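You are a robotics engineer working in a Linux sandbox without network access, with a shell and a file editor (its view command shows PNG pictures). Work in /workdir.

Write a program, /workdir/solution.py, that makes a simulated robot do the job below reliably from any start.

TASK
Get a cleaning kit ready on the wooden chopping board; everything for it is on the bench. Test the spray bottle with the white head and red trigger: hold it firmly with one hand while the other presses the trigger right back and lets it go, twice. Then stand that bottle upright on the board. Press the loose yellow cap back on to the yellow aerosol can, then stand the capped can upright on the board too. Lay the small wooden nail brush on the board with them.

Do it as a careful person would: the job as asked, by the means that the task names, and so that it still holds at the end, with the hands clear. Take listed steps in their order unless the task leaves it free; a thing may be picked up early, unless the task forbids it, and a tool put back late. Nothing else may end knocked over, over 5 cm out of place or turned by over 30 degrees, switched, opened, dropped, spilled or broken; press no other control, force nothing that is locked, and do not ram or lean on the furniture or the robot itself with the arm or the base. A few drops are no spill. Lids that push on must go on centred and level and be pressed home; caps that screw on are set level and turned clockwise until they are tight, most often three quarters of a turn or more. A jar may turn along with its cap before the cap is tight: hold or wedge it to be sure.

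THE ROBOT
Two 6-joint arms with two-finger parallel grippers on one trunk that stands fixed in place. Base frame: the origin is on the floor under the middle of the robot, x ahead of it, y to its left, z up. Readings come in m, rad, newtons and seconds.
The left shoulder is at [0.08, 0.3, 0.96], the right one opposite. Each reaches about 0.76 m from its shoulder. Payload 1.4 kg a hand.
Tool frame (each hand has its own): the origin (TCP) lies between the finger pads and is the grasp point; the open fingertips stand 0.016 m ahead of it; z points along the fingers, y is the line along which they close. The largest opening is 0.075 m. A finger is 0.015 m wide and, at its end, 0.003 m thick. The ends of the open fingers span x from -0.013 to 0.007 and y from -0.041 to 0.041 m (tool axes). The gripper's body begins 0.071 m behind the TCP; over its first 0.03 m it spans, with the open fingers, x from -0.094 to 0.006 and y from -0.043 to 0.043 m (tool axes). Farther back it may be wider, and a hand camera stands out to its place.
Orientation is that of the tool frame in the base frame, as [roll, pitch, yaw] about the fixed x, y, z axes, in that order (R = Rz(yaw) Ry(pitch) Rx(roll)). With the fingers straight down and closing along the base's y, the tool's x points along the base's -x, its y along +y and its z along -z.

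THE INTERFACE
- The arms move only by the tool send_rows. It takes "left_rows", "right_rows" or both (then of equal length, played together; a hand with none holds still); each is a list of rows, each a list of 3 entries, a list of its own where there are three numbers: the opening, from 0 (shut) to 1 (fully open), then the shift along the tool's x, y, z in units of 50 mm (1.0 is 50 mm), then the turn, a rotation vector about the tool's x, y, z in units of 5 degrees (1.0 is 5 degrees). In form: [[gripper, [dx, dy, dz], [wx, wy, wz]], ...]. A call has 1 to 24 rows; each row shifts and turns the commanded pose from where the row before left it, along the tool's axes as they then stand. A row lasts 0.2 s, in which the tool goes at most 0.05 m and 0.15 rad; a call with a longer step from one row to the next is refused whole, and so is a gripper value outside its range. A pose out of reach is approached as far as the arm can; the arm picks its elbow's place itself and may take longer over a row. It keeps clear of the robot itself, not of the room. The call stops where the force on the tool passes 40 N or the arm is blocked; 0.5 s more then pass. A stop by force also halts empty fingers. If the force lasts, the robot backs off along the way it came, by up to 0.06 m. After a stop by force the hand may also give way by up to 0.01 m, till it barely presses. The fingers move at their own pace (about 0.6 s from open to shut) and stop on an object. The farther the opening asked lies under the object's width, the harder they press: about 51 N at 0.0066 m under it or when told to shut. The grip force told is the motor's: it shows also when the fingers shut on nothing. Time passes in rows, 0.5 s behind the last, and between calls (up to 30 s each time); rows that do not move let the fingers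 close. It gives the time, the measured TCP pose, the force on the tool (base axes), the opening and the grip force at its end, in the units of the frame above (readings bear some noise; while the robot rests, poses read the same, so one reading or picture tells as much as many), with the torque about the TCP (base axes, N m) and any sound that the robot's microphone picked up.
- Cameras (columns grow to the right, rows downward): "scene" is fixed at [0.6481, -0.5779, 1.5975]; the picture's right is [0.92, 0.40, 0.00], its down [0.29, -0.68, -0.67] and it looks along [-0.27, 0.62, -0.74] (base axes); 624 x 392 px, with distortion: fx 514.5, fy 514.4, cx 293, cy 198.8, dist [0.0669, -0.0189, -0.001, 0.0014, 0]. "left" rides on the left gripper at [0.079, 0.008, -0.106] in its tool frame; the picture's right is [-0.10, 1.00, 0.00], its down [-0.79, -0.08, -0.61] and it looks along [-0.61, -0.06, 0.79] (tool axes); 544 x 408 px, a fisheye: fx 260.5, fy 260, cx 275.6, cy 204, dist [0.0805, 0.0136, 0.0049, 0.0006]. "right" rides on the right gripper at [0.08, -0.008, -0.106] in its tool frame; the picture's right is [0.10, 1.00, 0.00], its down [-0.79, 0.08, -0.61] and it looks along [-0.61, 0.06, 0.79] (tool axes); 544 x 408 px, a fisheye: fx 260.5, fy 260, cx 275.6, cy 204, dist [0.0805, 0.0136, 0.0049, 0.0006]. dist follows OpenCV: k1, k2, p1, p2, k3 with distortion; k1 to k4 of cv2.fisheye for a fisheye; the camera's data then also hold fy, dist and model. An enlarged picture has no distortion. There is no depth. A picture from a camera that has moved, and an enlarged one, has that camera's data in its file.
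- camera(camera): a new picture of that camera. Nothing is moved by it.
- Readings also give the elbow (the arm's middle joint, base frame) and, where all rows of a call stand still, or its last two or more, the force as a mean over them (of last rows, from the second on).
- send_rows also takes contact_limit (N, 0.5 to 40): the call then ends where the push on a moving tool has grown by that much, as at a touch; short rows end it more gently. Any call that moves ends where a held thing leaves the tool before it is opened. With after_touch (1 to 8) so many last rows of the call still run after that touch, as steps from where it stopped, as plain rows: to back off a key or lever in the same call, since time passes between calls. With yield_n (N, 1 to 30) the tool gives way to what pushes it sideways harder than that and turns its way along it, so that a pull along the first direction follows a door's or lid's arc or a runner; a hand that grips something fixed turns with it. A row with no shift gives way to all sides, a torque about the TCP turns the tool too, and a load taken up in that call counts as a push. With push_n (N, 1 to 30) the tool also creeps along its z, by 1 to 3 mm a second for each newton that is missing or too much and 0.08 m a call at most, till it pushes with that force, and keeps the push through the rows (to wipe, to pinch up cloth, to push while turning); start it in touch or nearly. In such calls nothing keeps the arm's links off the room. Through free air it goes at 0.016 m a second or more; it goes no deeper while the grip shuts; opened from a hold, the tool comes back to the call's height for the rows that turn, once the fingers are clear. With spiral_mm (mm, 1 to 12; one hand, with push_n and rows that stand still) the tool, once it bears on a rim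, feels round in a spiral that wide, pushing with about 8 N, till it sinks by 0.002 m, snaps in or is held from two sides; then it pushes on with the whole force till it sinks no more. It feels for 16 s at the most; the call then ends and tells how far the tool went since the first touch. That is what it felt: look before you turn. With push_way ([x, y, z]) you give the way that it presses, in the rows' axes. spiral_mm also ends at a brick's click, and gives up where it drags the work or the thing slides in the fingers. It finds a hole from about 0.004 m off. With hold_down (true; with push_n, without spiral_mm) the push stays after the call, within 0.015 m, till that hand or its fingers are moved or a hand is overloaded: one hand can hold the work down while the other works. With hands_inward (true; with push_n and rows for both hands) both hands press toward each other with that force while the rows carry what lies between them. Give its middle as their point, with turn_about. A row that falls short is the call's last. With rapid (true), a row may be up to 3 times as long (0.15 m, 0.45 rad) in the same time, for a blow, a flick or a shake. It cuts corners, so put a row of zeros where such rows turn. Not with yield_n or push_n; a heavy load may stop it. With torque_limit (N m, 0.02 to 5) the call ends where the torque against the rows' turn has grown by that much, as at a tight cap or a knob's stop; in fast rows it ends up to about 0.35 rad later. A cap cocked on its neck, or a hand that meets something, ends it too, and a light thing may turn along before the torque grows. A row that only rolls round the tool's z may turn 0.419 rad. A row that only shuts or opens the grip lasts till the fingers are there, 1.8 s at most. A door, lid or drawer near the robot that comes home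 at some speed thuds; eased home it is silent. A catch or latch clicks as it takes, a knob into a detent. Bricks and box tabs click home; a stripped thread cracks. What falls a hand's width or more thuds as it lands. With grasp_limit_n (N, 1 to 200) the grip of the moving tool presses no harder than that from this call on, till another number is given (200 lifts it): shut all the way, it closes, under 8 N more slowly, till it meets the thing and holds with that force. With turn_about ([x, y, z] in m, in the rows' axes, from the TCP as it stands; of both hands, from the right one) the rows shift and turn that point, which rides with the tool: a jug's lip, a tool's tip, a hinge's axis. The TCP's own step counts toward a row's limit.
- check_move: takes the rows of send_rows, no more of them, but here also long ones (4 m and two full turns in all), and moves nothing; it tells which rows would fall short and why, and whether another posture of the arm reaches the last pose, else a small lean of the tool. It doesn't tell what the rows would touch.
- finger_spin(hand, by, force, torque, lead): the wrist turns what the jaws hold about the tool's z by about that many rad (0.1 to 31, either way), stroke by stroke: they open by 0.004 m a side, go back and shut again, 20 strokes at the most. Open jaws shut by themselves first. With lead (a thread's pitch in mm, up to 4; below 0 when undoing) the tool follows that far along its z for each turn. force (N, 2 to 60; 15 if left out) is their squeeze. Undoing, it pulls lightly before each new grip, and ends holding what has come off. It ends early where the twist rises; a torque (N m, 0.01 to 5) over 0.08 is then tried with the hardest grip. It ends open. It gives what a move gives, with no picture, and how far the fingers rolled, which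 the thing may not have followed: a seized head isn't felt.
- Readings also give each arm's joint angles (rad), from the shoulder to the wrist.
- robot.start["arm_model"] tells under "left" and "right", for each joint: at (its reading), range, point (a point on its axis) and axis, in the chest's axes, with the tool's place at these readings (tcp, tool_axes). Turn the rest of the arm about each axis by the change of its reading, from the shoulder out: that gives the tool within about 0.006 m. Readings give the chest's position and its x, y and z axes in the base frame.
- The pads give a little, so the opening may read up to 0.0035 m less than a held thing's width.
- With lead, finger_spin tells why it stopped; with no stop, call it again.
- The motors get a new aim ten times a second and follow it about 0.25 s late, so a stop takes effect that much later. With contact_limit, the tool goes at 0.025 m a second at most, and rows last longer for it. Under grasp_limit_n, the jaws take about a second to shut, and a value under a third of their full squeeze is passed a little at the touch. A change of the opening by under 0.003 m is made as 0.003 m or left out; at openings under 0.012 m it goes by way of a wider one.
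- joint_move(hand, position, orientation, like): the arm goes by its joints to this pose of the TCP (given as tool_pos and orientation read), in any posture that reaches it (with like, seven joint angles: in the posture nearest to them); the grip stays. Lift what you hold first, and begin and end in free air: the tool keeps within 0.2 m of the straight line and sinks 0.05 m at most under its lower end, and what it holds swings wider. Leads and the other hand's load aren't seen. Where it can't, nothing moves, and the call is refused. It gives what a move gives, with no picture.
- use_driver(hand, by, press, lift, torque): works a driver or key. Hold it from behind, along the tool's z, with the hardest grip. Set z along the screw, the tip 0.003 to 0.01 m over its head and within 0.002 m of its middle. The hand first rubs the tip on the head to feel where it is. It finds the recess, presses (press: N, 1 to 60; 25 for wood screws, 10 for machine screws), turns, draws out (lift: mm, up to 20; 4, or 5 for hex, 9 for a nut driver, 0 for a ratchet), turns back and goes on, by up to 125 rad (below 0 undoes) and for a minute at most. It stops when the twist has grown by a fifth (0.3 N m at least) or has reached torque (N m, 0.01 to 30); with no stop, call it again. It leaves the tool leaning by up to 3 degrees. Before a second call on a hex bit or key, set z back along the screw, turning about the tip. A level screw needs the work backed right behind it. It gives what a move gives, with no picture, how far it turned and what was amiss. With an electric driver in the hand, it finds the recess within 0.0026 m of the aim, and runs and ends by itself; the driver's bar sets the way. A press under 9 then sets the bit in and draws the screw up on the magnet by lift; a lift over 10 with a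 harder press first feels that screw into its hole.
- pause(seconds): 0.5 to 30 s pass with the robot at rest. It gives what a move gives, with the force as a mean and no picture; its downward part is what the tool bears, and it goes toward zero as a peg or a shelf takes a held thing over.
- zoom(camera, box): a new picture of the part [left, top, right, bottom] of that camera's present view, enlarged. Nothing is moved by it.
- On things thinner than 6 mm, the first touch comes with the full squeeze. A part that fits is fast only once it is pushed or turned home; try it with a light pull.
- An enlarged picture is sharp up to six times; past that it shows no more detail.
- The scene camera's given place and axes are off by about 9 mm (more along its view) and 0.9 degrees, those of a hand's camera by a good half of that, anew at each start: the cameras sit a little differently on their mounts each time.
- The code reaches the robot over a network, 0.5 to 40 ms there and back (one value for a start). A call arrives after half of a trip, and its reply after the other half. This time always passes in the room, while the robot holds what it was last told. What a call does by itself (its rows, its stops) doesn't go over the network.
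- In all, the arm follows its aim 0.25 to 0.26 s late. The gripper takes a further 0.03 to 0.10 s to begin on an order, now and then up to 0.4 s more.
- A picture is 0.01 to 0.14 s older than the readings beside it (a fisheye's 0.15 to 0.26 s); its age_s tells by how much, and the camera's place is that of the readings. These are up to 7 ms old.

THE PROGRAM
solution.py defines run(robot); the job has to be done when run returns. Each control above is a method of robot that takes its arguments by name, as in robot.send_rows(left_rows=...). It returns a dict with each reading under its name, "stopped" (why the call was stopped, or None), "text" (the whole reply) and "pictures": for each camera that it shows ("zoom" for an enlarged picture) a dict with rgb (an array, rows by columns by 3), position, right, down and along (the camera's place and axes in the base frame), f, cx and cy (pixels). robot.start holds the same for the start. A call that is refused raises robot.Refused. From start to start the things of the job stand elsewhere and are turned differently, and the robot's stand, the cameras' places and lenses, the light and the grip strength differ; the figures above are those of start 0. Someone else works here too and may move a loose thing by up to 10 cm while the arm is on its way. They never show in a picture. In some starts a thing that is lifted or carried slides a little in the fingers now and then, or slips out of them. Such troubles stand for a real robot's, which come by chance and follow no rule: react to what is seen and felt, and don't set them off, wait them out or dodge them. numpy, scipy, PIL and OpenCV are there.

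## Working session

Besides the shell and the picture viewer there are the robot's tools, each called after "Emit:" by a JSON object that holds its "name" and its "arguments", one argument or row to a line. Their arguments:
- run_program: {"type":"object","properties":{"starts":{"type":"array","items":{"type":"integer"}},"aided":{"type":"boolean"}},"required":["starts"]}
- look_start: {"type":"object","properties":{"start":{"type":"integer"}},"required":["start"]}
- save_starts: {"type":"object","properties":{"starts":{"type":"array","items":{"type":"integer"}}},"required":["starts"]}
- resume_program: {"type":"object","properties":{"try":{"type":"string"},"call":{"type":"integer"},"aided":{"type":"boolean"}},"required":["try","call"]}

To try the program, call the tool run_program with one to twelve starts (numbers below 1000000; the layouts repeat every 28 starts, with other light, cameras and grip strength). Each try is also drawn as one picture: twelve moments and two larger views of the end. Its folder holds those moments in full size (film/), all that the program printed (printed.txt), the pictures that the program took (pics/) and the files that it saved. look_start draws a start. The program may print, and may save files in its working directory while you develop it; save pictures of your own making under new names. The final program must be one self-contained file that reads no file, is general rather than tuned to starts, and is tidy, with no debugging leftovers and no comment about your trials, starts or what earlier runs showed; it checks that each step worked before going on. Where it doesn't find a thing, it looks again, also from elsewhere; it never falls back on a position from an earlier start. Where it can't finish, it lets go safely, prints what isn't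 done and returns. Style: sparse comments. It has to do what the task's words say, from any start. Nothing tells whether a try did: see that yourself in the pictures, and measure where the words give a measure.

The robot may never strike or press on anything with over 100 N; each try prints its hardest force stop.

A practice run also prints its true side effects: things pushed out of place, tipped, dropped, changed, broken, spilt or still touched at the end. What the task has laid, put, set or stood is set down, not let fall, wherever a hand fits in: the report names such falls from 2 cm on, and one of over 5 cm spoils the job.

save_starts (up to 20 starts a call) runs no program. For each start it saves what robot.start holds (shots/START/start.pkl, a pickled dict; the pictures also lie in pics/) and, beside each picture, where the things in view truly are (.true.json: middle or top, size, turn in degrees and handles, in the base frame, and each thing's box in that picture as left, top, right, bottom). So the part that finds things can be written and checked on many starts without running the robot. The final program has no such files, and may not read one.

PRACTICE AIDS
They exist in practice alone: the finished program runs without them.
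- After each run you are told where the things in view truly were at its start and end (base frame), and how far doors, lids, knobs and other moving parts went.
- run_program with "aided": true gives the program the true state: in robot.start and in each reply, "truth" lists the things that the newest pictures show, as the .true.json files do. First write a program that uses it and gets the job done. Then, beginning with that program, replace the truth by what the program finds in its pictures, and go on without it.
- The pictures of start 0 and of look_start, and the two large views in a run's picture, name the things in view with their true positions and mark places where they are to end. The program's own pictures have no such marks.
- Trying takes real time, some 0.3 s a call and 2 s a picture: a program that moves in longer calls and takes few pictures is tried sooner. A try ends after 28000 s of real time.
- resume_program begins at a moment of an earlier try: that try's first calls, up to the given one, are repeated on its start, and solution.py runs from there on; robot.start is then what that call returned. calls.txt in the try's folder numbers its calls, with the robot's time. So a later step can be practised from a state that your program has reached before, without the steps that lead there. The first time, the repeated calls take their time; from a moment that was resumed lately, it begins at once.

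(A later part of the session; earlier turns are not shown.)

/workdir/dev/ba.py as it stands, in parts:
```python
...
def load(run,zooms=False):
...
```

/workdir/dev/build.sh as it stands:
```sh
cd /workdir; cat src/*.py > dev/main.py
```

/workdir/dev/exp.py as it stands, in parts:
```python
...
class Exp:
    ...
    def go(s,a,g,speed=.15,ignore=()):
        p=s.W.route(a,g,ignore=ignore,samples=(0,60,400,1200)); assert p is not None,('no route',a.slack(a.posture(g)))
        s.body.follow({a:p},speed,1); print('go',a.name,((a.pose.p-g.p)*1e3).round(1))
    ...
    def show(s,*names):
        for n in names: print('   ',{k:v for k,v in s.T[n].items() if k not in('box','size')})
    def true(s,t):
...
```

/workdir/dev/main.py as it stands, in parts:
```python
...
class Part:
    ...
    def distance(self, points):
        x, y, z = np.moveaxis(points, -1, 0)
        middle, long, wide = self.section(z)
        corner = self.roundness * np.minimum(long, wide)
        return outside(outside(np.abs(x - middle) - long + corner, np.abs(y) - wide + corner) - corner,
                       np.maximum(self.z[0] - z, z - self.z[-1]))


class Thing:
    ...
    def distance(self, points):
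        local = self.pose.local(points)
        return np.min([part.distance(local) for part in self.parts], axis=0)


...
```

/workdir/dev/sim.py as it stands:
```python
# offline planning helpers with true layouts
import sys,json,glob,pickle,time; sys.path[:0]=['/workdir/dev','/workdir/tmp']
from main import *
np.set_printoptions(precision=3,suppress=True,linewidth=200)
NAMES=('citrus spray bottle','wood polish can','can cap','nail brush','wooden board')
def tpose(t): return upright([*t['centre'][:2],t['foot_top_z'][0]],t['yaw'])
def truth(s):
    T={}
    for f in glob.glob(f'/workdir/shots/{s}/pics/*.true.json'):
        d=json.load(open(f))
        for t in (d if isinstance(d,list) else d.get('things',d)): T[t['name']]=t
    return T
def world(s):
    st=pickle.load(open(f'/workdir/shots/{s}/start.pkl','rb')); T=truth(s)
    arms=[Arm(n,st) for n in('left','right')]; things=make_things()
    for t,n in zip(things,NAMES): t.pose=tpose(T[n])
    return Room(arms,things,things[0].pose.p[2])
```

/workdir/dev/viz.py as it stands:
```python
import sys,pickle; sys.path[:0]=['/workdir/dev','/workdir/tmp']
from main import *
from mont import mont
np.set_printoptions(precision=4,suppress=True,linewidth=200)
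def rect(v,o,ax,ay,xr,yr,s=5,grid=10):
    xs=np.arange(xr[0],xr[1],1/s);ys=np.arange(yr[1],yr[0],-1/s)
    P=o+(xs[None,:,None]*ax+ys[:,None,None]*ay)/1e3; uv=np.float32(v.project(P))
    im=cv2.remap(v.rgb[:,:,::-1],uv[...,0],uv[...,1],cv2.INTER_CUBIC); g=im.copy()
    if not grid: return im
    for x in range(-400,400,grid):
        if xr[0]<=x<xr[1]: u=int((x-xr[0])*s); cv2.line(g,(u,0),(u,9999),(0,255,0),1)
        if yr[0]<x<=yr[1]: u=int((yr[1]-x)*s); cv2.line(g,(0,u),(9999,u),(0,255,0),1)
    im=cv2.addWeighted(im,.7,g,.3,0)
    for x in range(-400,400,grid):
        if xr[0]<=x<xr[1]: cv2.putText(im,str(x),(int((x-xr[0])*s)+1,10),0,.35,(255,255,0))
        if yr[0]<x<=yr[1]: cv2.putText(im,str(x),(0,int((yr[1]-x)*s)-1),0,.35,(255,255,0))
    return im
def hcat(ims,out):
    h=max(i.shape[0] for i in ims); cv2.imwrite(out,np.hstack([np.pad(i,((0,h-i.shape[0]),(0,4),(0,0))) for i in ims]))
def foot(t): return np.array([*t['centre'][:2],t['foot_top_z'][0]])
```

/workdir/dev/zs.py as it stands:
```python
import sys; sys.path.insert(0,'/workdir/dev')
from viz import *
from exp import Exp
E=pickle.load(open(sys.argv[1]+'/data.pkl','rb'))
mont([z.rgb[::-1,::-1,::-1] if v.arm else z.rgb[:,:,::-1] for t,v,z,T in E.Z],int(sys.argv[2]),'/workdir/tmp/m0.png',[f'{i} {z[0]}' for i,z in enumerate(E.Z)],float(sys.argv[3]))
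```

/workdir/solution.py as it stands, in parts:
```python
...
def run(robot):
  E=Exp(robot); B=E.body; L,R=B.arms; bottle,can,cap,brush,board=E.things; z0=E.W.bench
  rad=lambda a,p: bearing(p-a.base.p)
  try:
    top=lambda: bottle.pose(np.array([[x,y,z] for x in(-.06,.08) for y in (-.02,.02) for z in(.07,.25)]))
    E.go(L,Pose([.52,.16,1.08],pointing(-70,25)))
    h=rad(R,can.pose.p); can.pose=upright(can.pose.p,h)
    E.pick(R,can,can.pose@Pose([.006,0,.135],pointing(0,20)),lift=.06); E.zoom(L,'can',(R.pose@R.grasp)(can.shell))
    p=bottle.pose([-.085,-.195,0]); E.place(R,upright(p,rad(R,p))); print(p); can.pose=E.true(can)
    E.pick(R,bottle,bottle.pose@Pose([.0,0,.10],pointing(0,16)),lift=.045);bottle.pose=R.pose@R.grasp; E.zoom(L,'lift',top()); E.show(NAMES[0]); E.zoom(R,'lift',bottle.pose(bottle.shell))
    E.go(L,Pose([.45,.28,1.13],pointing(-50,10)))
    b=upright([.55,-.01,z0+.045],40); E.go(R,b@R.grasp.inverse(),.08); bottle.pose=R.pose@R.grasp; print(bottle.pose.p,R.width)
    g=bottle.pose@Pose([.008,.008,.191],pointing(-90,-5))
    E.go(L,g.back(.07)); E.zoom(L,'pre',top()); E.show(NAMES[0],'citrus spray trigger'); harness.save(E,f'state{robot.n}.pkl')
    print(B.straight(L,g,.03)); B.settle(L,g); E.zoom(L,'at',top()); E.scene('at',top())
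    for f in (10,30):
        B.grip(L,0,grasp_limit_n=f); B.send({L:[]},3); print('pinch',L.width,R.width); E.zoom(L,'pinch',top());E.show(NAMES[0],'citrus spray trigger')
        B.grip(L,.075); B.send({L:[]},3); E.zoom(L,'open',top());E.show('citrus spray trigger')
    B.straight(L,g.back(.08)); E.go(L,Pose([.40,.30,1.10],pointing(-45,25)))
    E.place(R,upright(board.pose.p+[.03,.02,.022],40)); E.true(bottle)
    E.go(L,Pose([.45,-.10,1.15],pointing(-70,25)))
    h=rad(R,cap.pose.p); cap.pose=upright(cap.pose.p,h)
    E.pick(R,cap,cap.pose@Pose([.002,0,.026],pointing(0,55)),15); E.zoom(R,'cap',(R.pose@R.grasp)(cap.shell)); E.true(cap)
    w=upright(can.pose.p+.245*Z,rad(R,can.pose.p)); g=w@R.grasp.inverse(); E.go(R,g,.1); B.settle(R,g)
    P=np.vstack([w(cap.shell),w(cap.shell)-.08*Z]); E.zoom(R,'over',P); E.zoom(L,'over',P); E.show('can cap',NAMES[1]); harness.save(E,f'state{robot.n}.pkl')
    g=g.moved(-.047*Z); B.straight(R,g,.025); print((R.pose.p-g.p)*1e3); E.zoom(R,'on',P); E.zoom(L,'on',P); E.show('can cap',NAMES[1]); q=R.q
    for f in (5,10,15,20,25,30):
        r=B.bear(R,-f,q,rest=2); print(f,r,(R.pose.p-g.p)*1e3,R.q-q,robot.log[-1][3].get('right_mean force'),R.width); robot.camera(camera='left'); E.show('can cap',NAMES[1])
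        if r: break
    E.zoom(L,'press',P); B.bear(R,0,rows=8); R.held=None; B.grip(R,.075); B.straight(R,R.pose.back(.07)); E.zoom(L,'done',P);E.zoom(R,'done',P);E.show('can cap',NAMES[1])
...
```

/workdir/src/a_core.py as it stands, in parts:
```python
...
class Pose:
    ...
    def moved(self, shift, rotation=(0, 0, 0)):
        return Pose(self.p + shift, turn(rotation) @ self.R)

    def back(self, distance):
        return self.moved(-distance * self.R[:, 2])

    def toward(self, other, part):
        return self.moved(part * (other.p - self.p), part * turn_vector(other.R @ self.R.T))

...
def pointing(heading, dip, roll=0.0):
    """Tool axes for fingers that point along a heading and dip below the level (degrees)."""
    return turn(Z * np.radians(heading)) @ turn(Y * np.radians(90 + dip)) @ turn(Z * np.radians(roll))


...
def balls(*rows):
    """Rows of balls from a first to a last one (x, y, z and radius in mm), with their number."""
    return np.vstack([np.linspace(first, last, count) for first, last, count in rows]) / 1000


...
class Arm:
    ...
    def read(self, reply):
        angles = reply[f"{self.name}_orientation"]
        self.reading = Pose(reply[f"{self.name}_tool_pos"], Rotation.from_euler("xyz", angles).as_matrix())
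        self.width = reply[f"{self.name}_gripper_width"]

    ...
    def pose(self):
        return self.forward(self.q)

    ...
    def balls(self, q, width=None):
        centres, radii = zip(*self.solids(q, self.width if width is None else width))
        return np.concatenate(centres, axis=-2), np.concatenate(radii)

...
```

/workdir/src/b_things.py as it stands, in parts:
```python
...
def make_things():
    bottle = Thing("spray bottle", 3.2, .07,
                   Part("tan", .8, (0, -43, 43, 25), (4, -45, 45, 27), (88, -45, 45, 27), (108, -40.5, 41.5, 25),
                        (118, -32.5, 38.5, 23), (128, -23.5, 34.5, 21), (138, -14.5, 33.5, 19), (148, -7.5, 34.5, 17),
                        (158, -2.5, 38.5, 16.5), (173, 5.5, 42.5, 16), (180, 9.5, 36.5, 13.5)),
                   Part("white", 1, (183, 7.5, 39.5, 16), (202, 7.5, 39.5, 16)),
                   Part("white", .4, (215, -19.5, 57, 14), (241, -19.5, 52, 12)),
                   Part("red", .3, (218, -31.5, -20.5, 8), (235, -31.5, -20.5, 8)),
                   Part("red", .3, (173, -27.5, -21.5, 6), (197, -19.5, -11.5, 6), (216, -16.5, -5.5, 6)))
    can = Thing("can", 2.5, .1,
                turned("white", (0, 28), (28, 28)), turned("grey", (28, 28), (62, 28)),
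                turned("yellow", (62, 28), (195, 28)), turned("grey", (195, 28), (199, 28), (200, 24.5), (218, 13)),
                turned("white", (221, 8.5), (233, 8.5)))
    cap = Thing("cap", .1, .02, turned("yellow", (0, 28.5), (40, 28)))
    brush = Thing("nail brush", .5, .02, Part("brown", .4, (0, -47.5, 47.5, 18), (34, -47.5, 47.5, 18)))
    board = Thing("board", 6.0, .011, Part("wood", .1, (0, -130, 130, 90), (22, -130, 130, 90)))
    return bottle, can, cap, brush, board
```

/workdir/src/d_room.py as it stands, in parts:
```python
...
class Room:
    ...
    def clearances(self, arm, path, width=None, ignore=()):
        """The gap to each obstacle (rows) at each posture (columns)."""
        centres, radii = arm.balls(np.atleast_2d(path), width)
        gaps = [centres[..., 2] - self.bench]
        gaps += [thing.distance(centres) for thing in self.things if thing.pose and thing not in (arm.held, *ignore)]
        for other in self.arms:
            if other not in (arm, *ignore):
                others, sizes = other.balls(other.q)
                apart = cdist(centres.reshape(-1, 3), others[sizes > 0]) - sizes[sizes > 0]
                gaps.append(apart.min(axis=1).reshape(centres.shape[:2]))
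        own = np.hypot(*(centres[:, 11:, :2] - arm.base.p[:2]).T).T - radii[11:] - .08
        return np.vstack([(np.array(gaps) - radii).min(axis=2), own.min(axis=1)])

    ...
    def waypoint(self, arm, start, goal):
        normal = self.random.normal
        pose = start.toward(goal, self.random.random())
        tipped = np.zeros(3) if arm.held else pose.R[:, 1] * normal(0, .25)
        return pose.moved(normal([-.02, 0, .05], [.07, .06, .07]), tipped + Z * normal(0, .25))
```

View /workdir/tmp/m0.png

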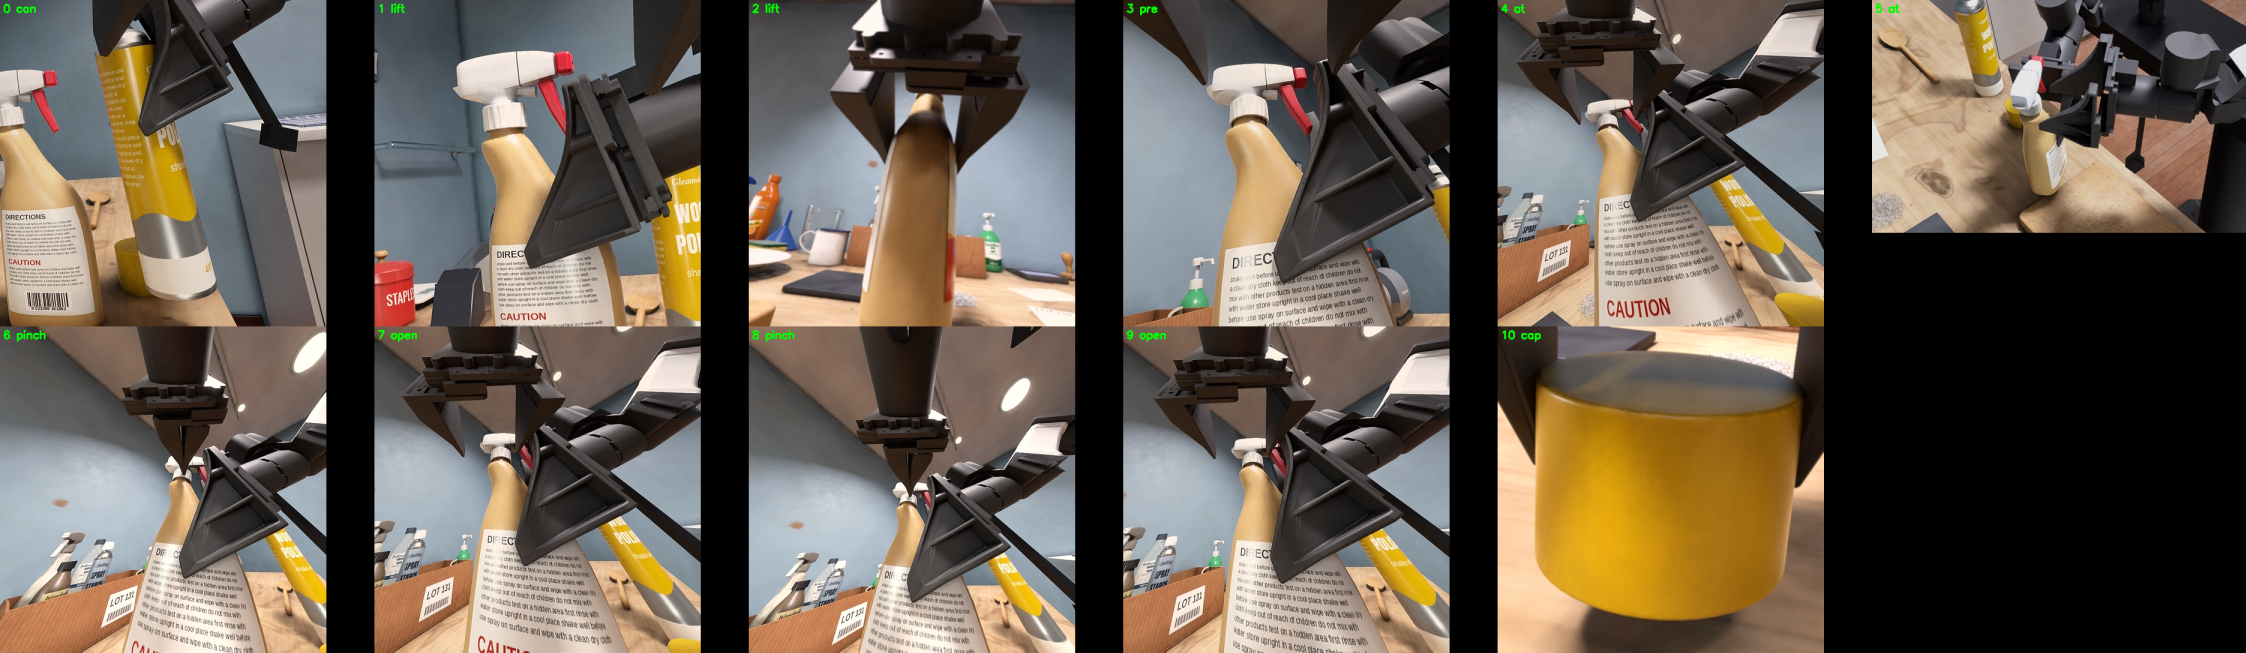

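```bash
cd /workdir && grep '!! 10' runs/010_start4/out.txt | cut -c1-700; cat > tmp/p2.py <<'E'
import sys; sys.path.insert(0,'/workdir/dev')
from sim import *
import itertools
from exp import Exp
E=pickle.load(open('runs/010_start4/data.pkl','rb')); W=E.W; L,R=W.arms; bottle,can,cap,brush,board=W.things
log=pickle.load(open('runs/010_start4/log.pkl','rb')); R.held=None
for n,k,a,r in log:
    if n in(105,):
        L.read(r);R.read(r); (a,ra),(b,rb)=L.balls(L.q),R.balls(R.q); d=cdist(a,b)-ra[:,None]-rb; i=np.unravel_index(d.argmin(),d.shape); print(n,r['stopped'],d.min(),i,a[i[0]],b[i[1]],L.pose.p,R.pose.p,d[:16,:].min(),d[:,:16].min(),d[:16,:16].min())
# finger surface points
def finger(w):
    P=[]
    for z in np.arange(16,-72,-2.):
        top=np.interp(-z,[-16,40,50,55,72],[-5,-52,-72,-100,-100]); th=np.interp(-z,[-16,10,30,60,72],[3,8,14,27,27])
        for x in np.linspace(7,top,int((7-top)/3)+2):
            t=min(th,3+1.2*(x-top)) if z>-62 else th
            for y in (0,t/2,t): P+=[[x,y+w/2,z],[x,-y-w/2,z]]
    return np.array(P)/1e3
from scipy.spatial import cKDTree
FR,FL,FS=finger(52),finger(75),finger(52)
for xg,zg,d in ((0,100,16),(-14,108,12),(-18,108,11),(-18,115,8),(-24,108,11)):
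    gr=Pose([xg/1e3,0,zg/1e3],pointing(0,d)); K=cKDTree(gr(FR)); print(xg,zg,d,'cam',round(gr([.095,0,-.128])[2]*1e3-20))
    for h in (-90,-100,-110):
        o=f'   {h}'
        for dl in (0,-10,-20):
            gl=Pose([.0065,0,.193],pointing(h,dl)).back(.008); o+=f' | dip {dl}: hands {K.query(gl(FL))[0].min()*1e3:4.1f} head {min(bottle.parts[i].distance(gl(F)).min() for i in(2,3) for F in(FL,FS))*1e3:4.1f} trig {bottle.parts[4].distance(gl(FL)).min()*1e3:4.1f} back {min(bottle.parts[i].distance(gl(FL)).min() for i in (0,1))*1e3:4.1f}'
        print(o)
E
python tmp/p2.py
```

```text
   !! 105 ['left hand out of reach, approached as far as the arm can: row 10 (row 10: the arm would meet the other arm; short by 0.03 m and 0.035 rad)']
105 None 0.014279297181839512 (np.int64(50), np.int64(12)) [0.3897 0.0307 1.1808] [0.4288 0.0061 1.1469] [0.4226 0.0547 1.1897] [0.5294 0.0906 1.0013] 0.10977752862527762 0.014279297181839512 0.10977752862527762
0 100 16 cam 24
   -90 | dip 0: hands  0.3 head  0.1 trig  7.8 back  4.5 | dip -10: hands  0.3 head  3.1 trig  7.5 back  4.5 | dip -20: hands  0.2 head  6.9 trig  7.1 back  4.5
   -100 | dip 0: hands  0.5 head -3.1 trig  7.4 back  4.8 | dip -10: hands  0.3 head  0.0 trig  7.4 back  4.8 | dip -20: hands  0.4 head  4.5 trig  7.2 back  4.8
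   -110 | dip 0: hands  0.4 head -6.5 trig  7.9 back  5.5 | dip -10: hands  0.3 head -2.6 trig  8.1 back  5.5 | dip -20: hands  0.5 head  2.1 trig  8.3 back  5.5
-14 108 12 cam 22
   -90 | dip 0: hands  1.0 head  0.1 trig  7.8 back  4.5 | dip -10: hands  1.0 head  3.1 trig  7.5 back  4.5 | dip -20: hands  0.7 head  6.9 trig  7.1 back  4.5
   -100 | dip 0: hands 11.3 head -3.1 trig  7.4 back  4.8 | dip -10: hands  9.8 head  0.0 trig  7.4 back  4.8 | dip -20: hands  8.0 head  4.5 trig  7.2 back  4.8
   -110 | dip 0: hands 15.5 head -6.5 trig  7.9 back  5.5 | dip -10: hands 14.7 head -2.6 trig  8.1 back  5.5 | dip -20: hands 13.9 head  2.1 trig  8.3 back  5.5
-18 108 11 cam 19
   -90 | dip 0: hands  5.7 head  0.1 trig  7.8 back  4.5 | dip -10: hands  5.6 head  3.1 trig  7.5 back  4.5 | dip -20: hands  3.6 head  6.9 trig  7.1 back  4.5
   -100 | dip 0: hands 16.6 head -3.1 trig  7.4 back  4.8 | dip -10: hands 15.0 head  0.0 trig  7.4 back  4.8 | dip -20: hands 13.1 head  4.5 trig  7.2 back  4.8
   -110 | dip 0: hands 20.6 head -6.5 trig  7.9 back  5.5 | dip -10: hands 19.9 head -2.6 trig  8.1 back  5.5 | dip -20: hands 19.0 head  2.1 trig  8.3 back  5.5
-18 115 8 cam 19
   -90 | dip 0: hands  9.6 head  0.1 trig  7.8 back  4.5 | dip -10: hands  8.3 head  3.1 trig  7.5 back  4.5 | dip -20: hands  4.4 head  6.9 trig  7.1 back  4.5
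   -100 | dip 0: hands 18.4 head -3.1 trig  7.4 back  4.8 | dip -10: hands 16.6 head  0.0 trig  7.4 back  4.8 | dip -20: hands 13.4 head  4.5 trig  7.2 back  4.8
   -110 | dip 0: hands 22.5 head -6.5 trig  7.9 back  5.5 | dip -10: hands 21.7 head -2.6 trig  8.1 back  5.5 | dip -20: hands 19.3 head  2.1 trig  8.3 back  5.5
-24 108 11 cam 19
   -90 | dip 0: hands 11.2 head  0.1 trig  7.8 back  4.5 | dip -10: hands 11.1 head  3.1 trig  7.5 back  4.5 | dip -20: hands  8.1 head  6.9 trig  7.1 back  4.5
   -100 | dip 0: hands 22.2 head -3.1 trig  7.4 back  4.8 | dip -10: hands 20.6 head  0.0 trig  7.4 back  4.8 | dip -20: hands 18.6 head  4.5 trig  7.2 back  4.8
   -110 | dip 0: hands 26.3 head -6.5 trig  7.9 back  5.5 | dip -10: hands 25.7 head -2.6 trig  8.1 back  5.5 | dip -20: hands 24.7 head  2.1 trig  8.3 back  5.5
```

```bash
cd /workdir && python - <<'E'
s=open('/workdir/src/d_room.py').read()
s=s.replace("gaps.append(apart.min(axis=1).reshape(centres.shape[:2]))","gaps.append(apart.min(axis=1).reshape(centres.shape[:2]) - .02)")
s=s.replace('''        pose = start.toward(goal, self.random.random())
        tipped = np.zeros(3) if arm.held else pose.R[:, 1] * normal(0, .25)
        return pose.moved(normal([-.02, 0, .05], [.07, .06, .07]), tipped + Z * normal(0, .25))
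''','''        part, height, spread = np.clip(self.random.uniform(-.15, 1.15, 3), 0, 1)
        pose = start.toward(goal, part)
        pose.p[2] = start.toward(goal, height).p[2]
        tipped = np.zeros(3) if arm.held else pose.R[:, 1] * normal(0, .3)
        return pose.moved(spread * normal([-.03, 0, .05], [.09, .07, .1]), spread * (tipped + Z * normal(0, .3)))
''')
open('/workdir/src/d_room.py','w').write(s)
s=open('/workdir/solution.py').read()
s=s.replace("Pose([.0,0,.10],pointing(0,16))","Pose([-.016+.002,0,.108],pointing(0,11))").replace("Pose([.008,.008,.191],pointing(-90,-5))","Pose([.0065+.002,0,.194],pointing(-100,-20)).back(.008)").replace("[.55,-.01,z0+.045],40","[.57,-.01,z0+.05],45")
s=s.replace("    E.go(L,Pose([.45,-.10,1.15],pointing(-70,25)))\n","    E.go(R,Pose([.40,-.22,1.0],pointing(10,50)));E.go(L,Pose([.45,.0,1.15],pointing(-70,25)))\n")
open('/workdir/solution.py','w').write(s)
s=open('/workdir/dev/exp.py').read()
s=s.replace("print('   ',{k:v for k,v in s.T[n].items() if k not in('box','size')})","print('   ',n[-7:],*[s.T[n].get(k,'') for k in('centre','yaw','tilt','now')])")
open('/workdir/dev/exp.py','w').write(s)
E
sed -i 's/"spray bottle", 3.2/"spray bottle", 2.5/; s/"can", 2.5/"can", 3.5/' src/b_things.py; sh dev/build.sh
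```

```text
(no output)
```

Emit:
{"name": "run_program", "arguments": {
  "starts": [4],
  "aided": true
}}

```text
start 4: the program ran to its end; ended at 153 s after 150 calls; force stops 0; side effects: none; picture: runs/011_start4/film.png
truly, at the start (base frame, m): citrus spray bottle middle [0.579, -0.135, 0.958], turned 0.0 degrees; citrus spray trigger middle [0.563, -0.135, 1.056], turned to -0.0 degrees (shut 0.0, open 19.0); board top [0.551, 0.115, 0.88], turned -90.0 degrees; wood polish can middle [0.478, -0.104, 0.968], turned -109.0 degrees; nail brush middle [0.534, 0.395, 0.875], turned 6.0 degrees; can cap middle [0.493, -0.215, 0.878], turned -90.0 degrees; wooden board middle [0.551, 0.115, 0.869], turned -90.0 degrees; bench left drawer middle [0.612, 0.341, 0.733], slid to 0.0 (shut 0.0, open 0.32); wood polish button middle [0.478, -0.104, 1.086], slid to -0.0 (shut 0.0, open 0.003); wooden spoon middle [0.566, -0.535, 0.866], turned -90.0 degrees; spray head middle [0.591, -0.135, 0.988], turned 0.0 degrees; bench middle drawer middle [0.616, -0.109, 0.733], slid to 0.0 (shut 0.0, open 0.32); lot card middle [0.76, -0.368, 0.858], turned -101.0 degrees; bench right drawer middle [0.62, -0.559, 0.733], slid to 0.0 (shut 0.0, open 0.32); dinner plate middle [0.79, 0.217, 0.87], turned -90.0 degrees
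truly, at the end (base frame, m): citrus spray bottle middle [0.581, 0.133, 0.98], turned 40.0 degrees; citrus spray trigger middle [0.568, 0.123, 1.078], turned to -0.0 degrees (shut 0.0, open 19.0); board top [0.551, 0.115, 0.88], turned -90.0 degrees; wood polish can middle [0.49, -0.329, 0.968], turned -140.0 degrees; nail brush middle [0.534, 0.395, 0.875], turned 6.0 degrees; can cap middle [0.49, -0.329, 1.082], turned -106.0 degrees; spray head middle [0.59, 0.141, 1.01], turned 40.0 degrees; wooden board middle [0.551, 0.115, 0.869], turned -90.0 degrees; wooden spoon middle [0.566, -0.535, 0.866], turned -90.0 degrees; lot card middle [0.76, -0.368, 0.858], turned -101.0 degrees; slate middle [0.792, -0.033, 0.862], turned -90.0 degrees
truly, parts that move: citrus spray trigger turns from 0 (shut) to 19 (open) degrees: -0 at the start, -0 to 17.7 on the way, -0 at the end; bench left drawer slides from 0 (shut) to 320 (open) mm: 0 at the start, 0 to 0 on the way, 0 at the end; wood polish button slides from 0 (shut) to 3 (open) mm: -0 at the start, -0 to -0 on the way, -0 at the end; bench middle drawer slides from 0 (shut) to 320 (open) mm: 0 at the start, 0 to 0 on the way, 0 at the end; bench right drawer slides from 0 (shut) to 320 (open) mm: 0 at the start, 0 to 0 on the way, 0 at the end
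105.0 9 
    ish can [0.474, -0.329, 0.97] -140.0 9 
    can cap [0.49, -0.329, 1.082] -106.0 0 
    ish can [0.49, -0.329, 0.968] -140.0 0 
real 347
```

```bash
cd /workdir && tail -n +12 runs/011_start4/out.txt | grep -v '^go' | cut -c1-170; python dev/zs.py runs/011_start4 6 .52
```

```text
    ish can [0.492, -0.33, 0.968] -140.0 0 
at [ 0.9 -0.1  1. ]
spray bottle width 0.0511
lift [ 0.7  1.8 43.4] [ 0.002 -0.017 -0.012  0.02  -0.002  0.006]
load 1.8947090028835283
     bottle [0.579, -0.133, 0.999] 0.0 0 
[ 0.568 -0.013  0.903] 0.0511
     bottle [0.569, -0.008, 1.005] 45.0 1 
    trigger [0.559, -0.017, 1.103]   -0.0
None
pinch 0.0644 0.0511
     bottle [0.569, -0.007, 1.005] 45.0 1 
    trigger [0.558, -0.017, 1.103]   0.4
    trigger [0.558, -0.017, 1.103]   -0.0
   !! 84 ['heard: click']
pinch 0.0544 0.0511
     bottle [0.567, -0.006, 1.004] 45.0 0 
    trigger [0.561, -0.013, 1.102]   17.7
    trigger [0.558, -0.016, 1.103]   -0.0
down [-1.  -0.4  0.2]
borne [-0.7 -1.3 -0.4]
open [-0.6 -1.4 -0.4] 0.0749
     bottle [0.581, 0.133, 0.98] 40.0 0 
at [-0.   0.1 -0.4]
cap width 0.0551
lift [-0.3  0.8 28.4] [ 0.003 -0.01  -0.019  0.018 -0.007  0.002]
load -0.780416277349125
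    can cap [0.49, -0.215, 0.904] -90.0 0 
    can cap [0.488, -0.329, 1.12] -105.0 1 
    ish can [0.492, -0.33, 0.968] -140.0 0 
[ 0.698 -0.494  7.193]
    can cap [0.491, -0.33, 1.083] -106.0 1 
    ish can [0.491, -0.329, 0.968] -140.0 0 
5 None [-0.727  0.159  6.278] [-0.001 -0.004  0.009 -0.003  0.002 -0.002] [0.3, 0.37, 3.89] 0.0551
    can cap [0.49, -0.33, 1.083] -106.0 1 
    ish can [0.491, -0.329, 0.968] -140.0 0 
10 None [-0.942  0.431  4.565] [ 0.001  0.004  0.002  0.006 -0.002 -0.   ] [-0.98, 0.14, 7.97] 0.0551
    can cap [0.49, -0.33, 1.083] -106.0 1 
    ish can [0.491, -0.329, 0.968] -140.0 0 
15 None [-2.144  0.728  2.639] [ 0.002  0.005  0.004  0.011 -0.002 -0.003] [-1.27, -0.26, 12.08] 0.0551
    can cap [0.49, -0.33, 1.082] -106.0 0 
    ish can [0.491, -0.329, 0.968] -140.0 0 
   !! 136 ['heard: snap']
20 None [ -4.14   -0.017 -11.166] [ 0.001  0.022  0.025  0.017 -0.003 -0.01 ] [-0.97, 0.24, 12.26] 0.0551
    can cap [0.49, -0.33, 1.082] -107.0 0 
    ish can [0.491, -0.33, 0.968] -141.0 0 
25 None [-16.305   0.52  -28.966] [ 0.003  0.043  0.04   0.07  -0.01  -0.008] [0.22, 0.32, 13.71] 0.0554
    can cap [0.481, -0.33, 1.083] -107.0 2 
    ish can [0.486, -0.33, 0.969] -141.0 2 
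30 None [-40.867   2.226 -48.968] [ 0.     0.063  0.065  0.163 -0.008 -0.001] [-1.62, 0.63, 14.44] 0.0551
    can cap [0.457, -0.328, 1.083] -105.0 9 
    ish can [0.474, -0.329, 0.97] -140.0 9 
    can cap [0.49, -0.329, 1.082] -106.0 0 
    ish can [0.49, -0.329, 0.968] -140.0 0 
real 347
```

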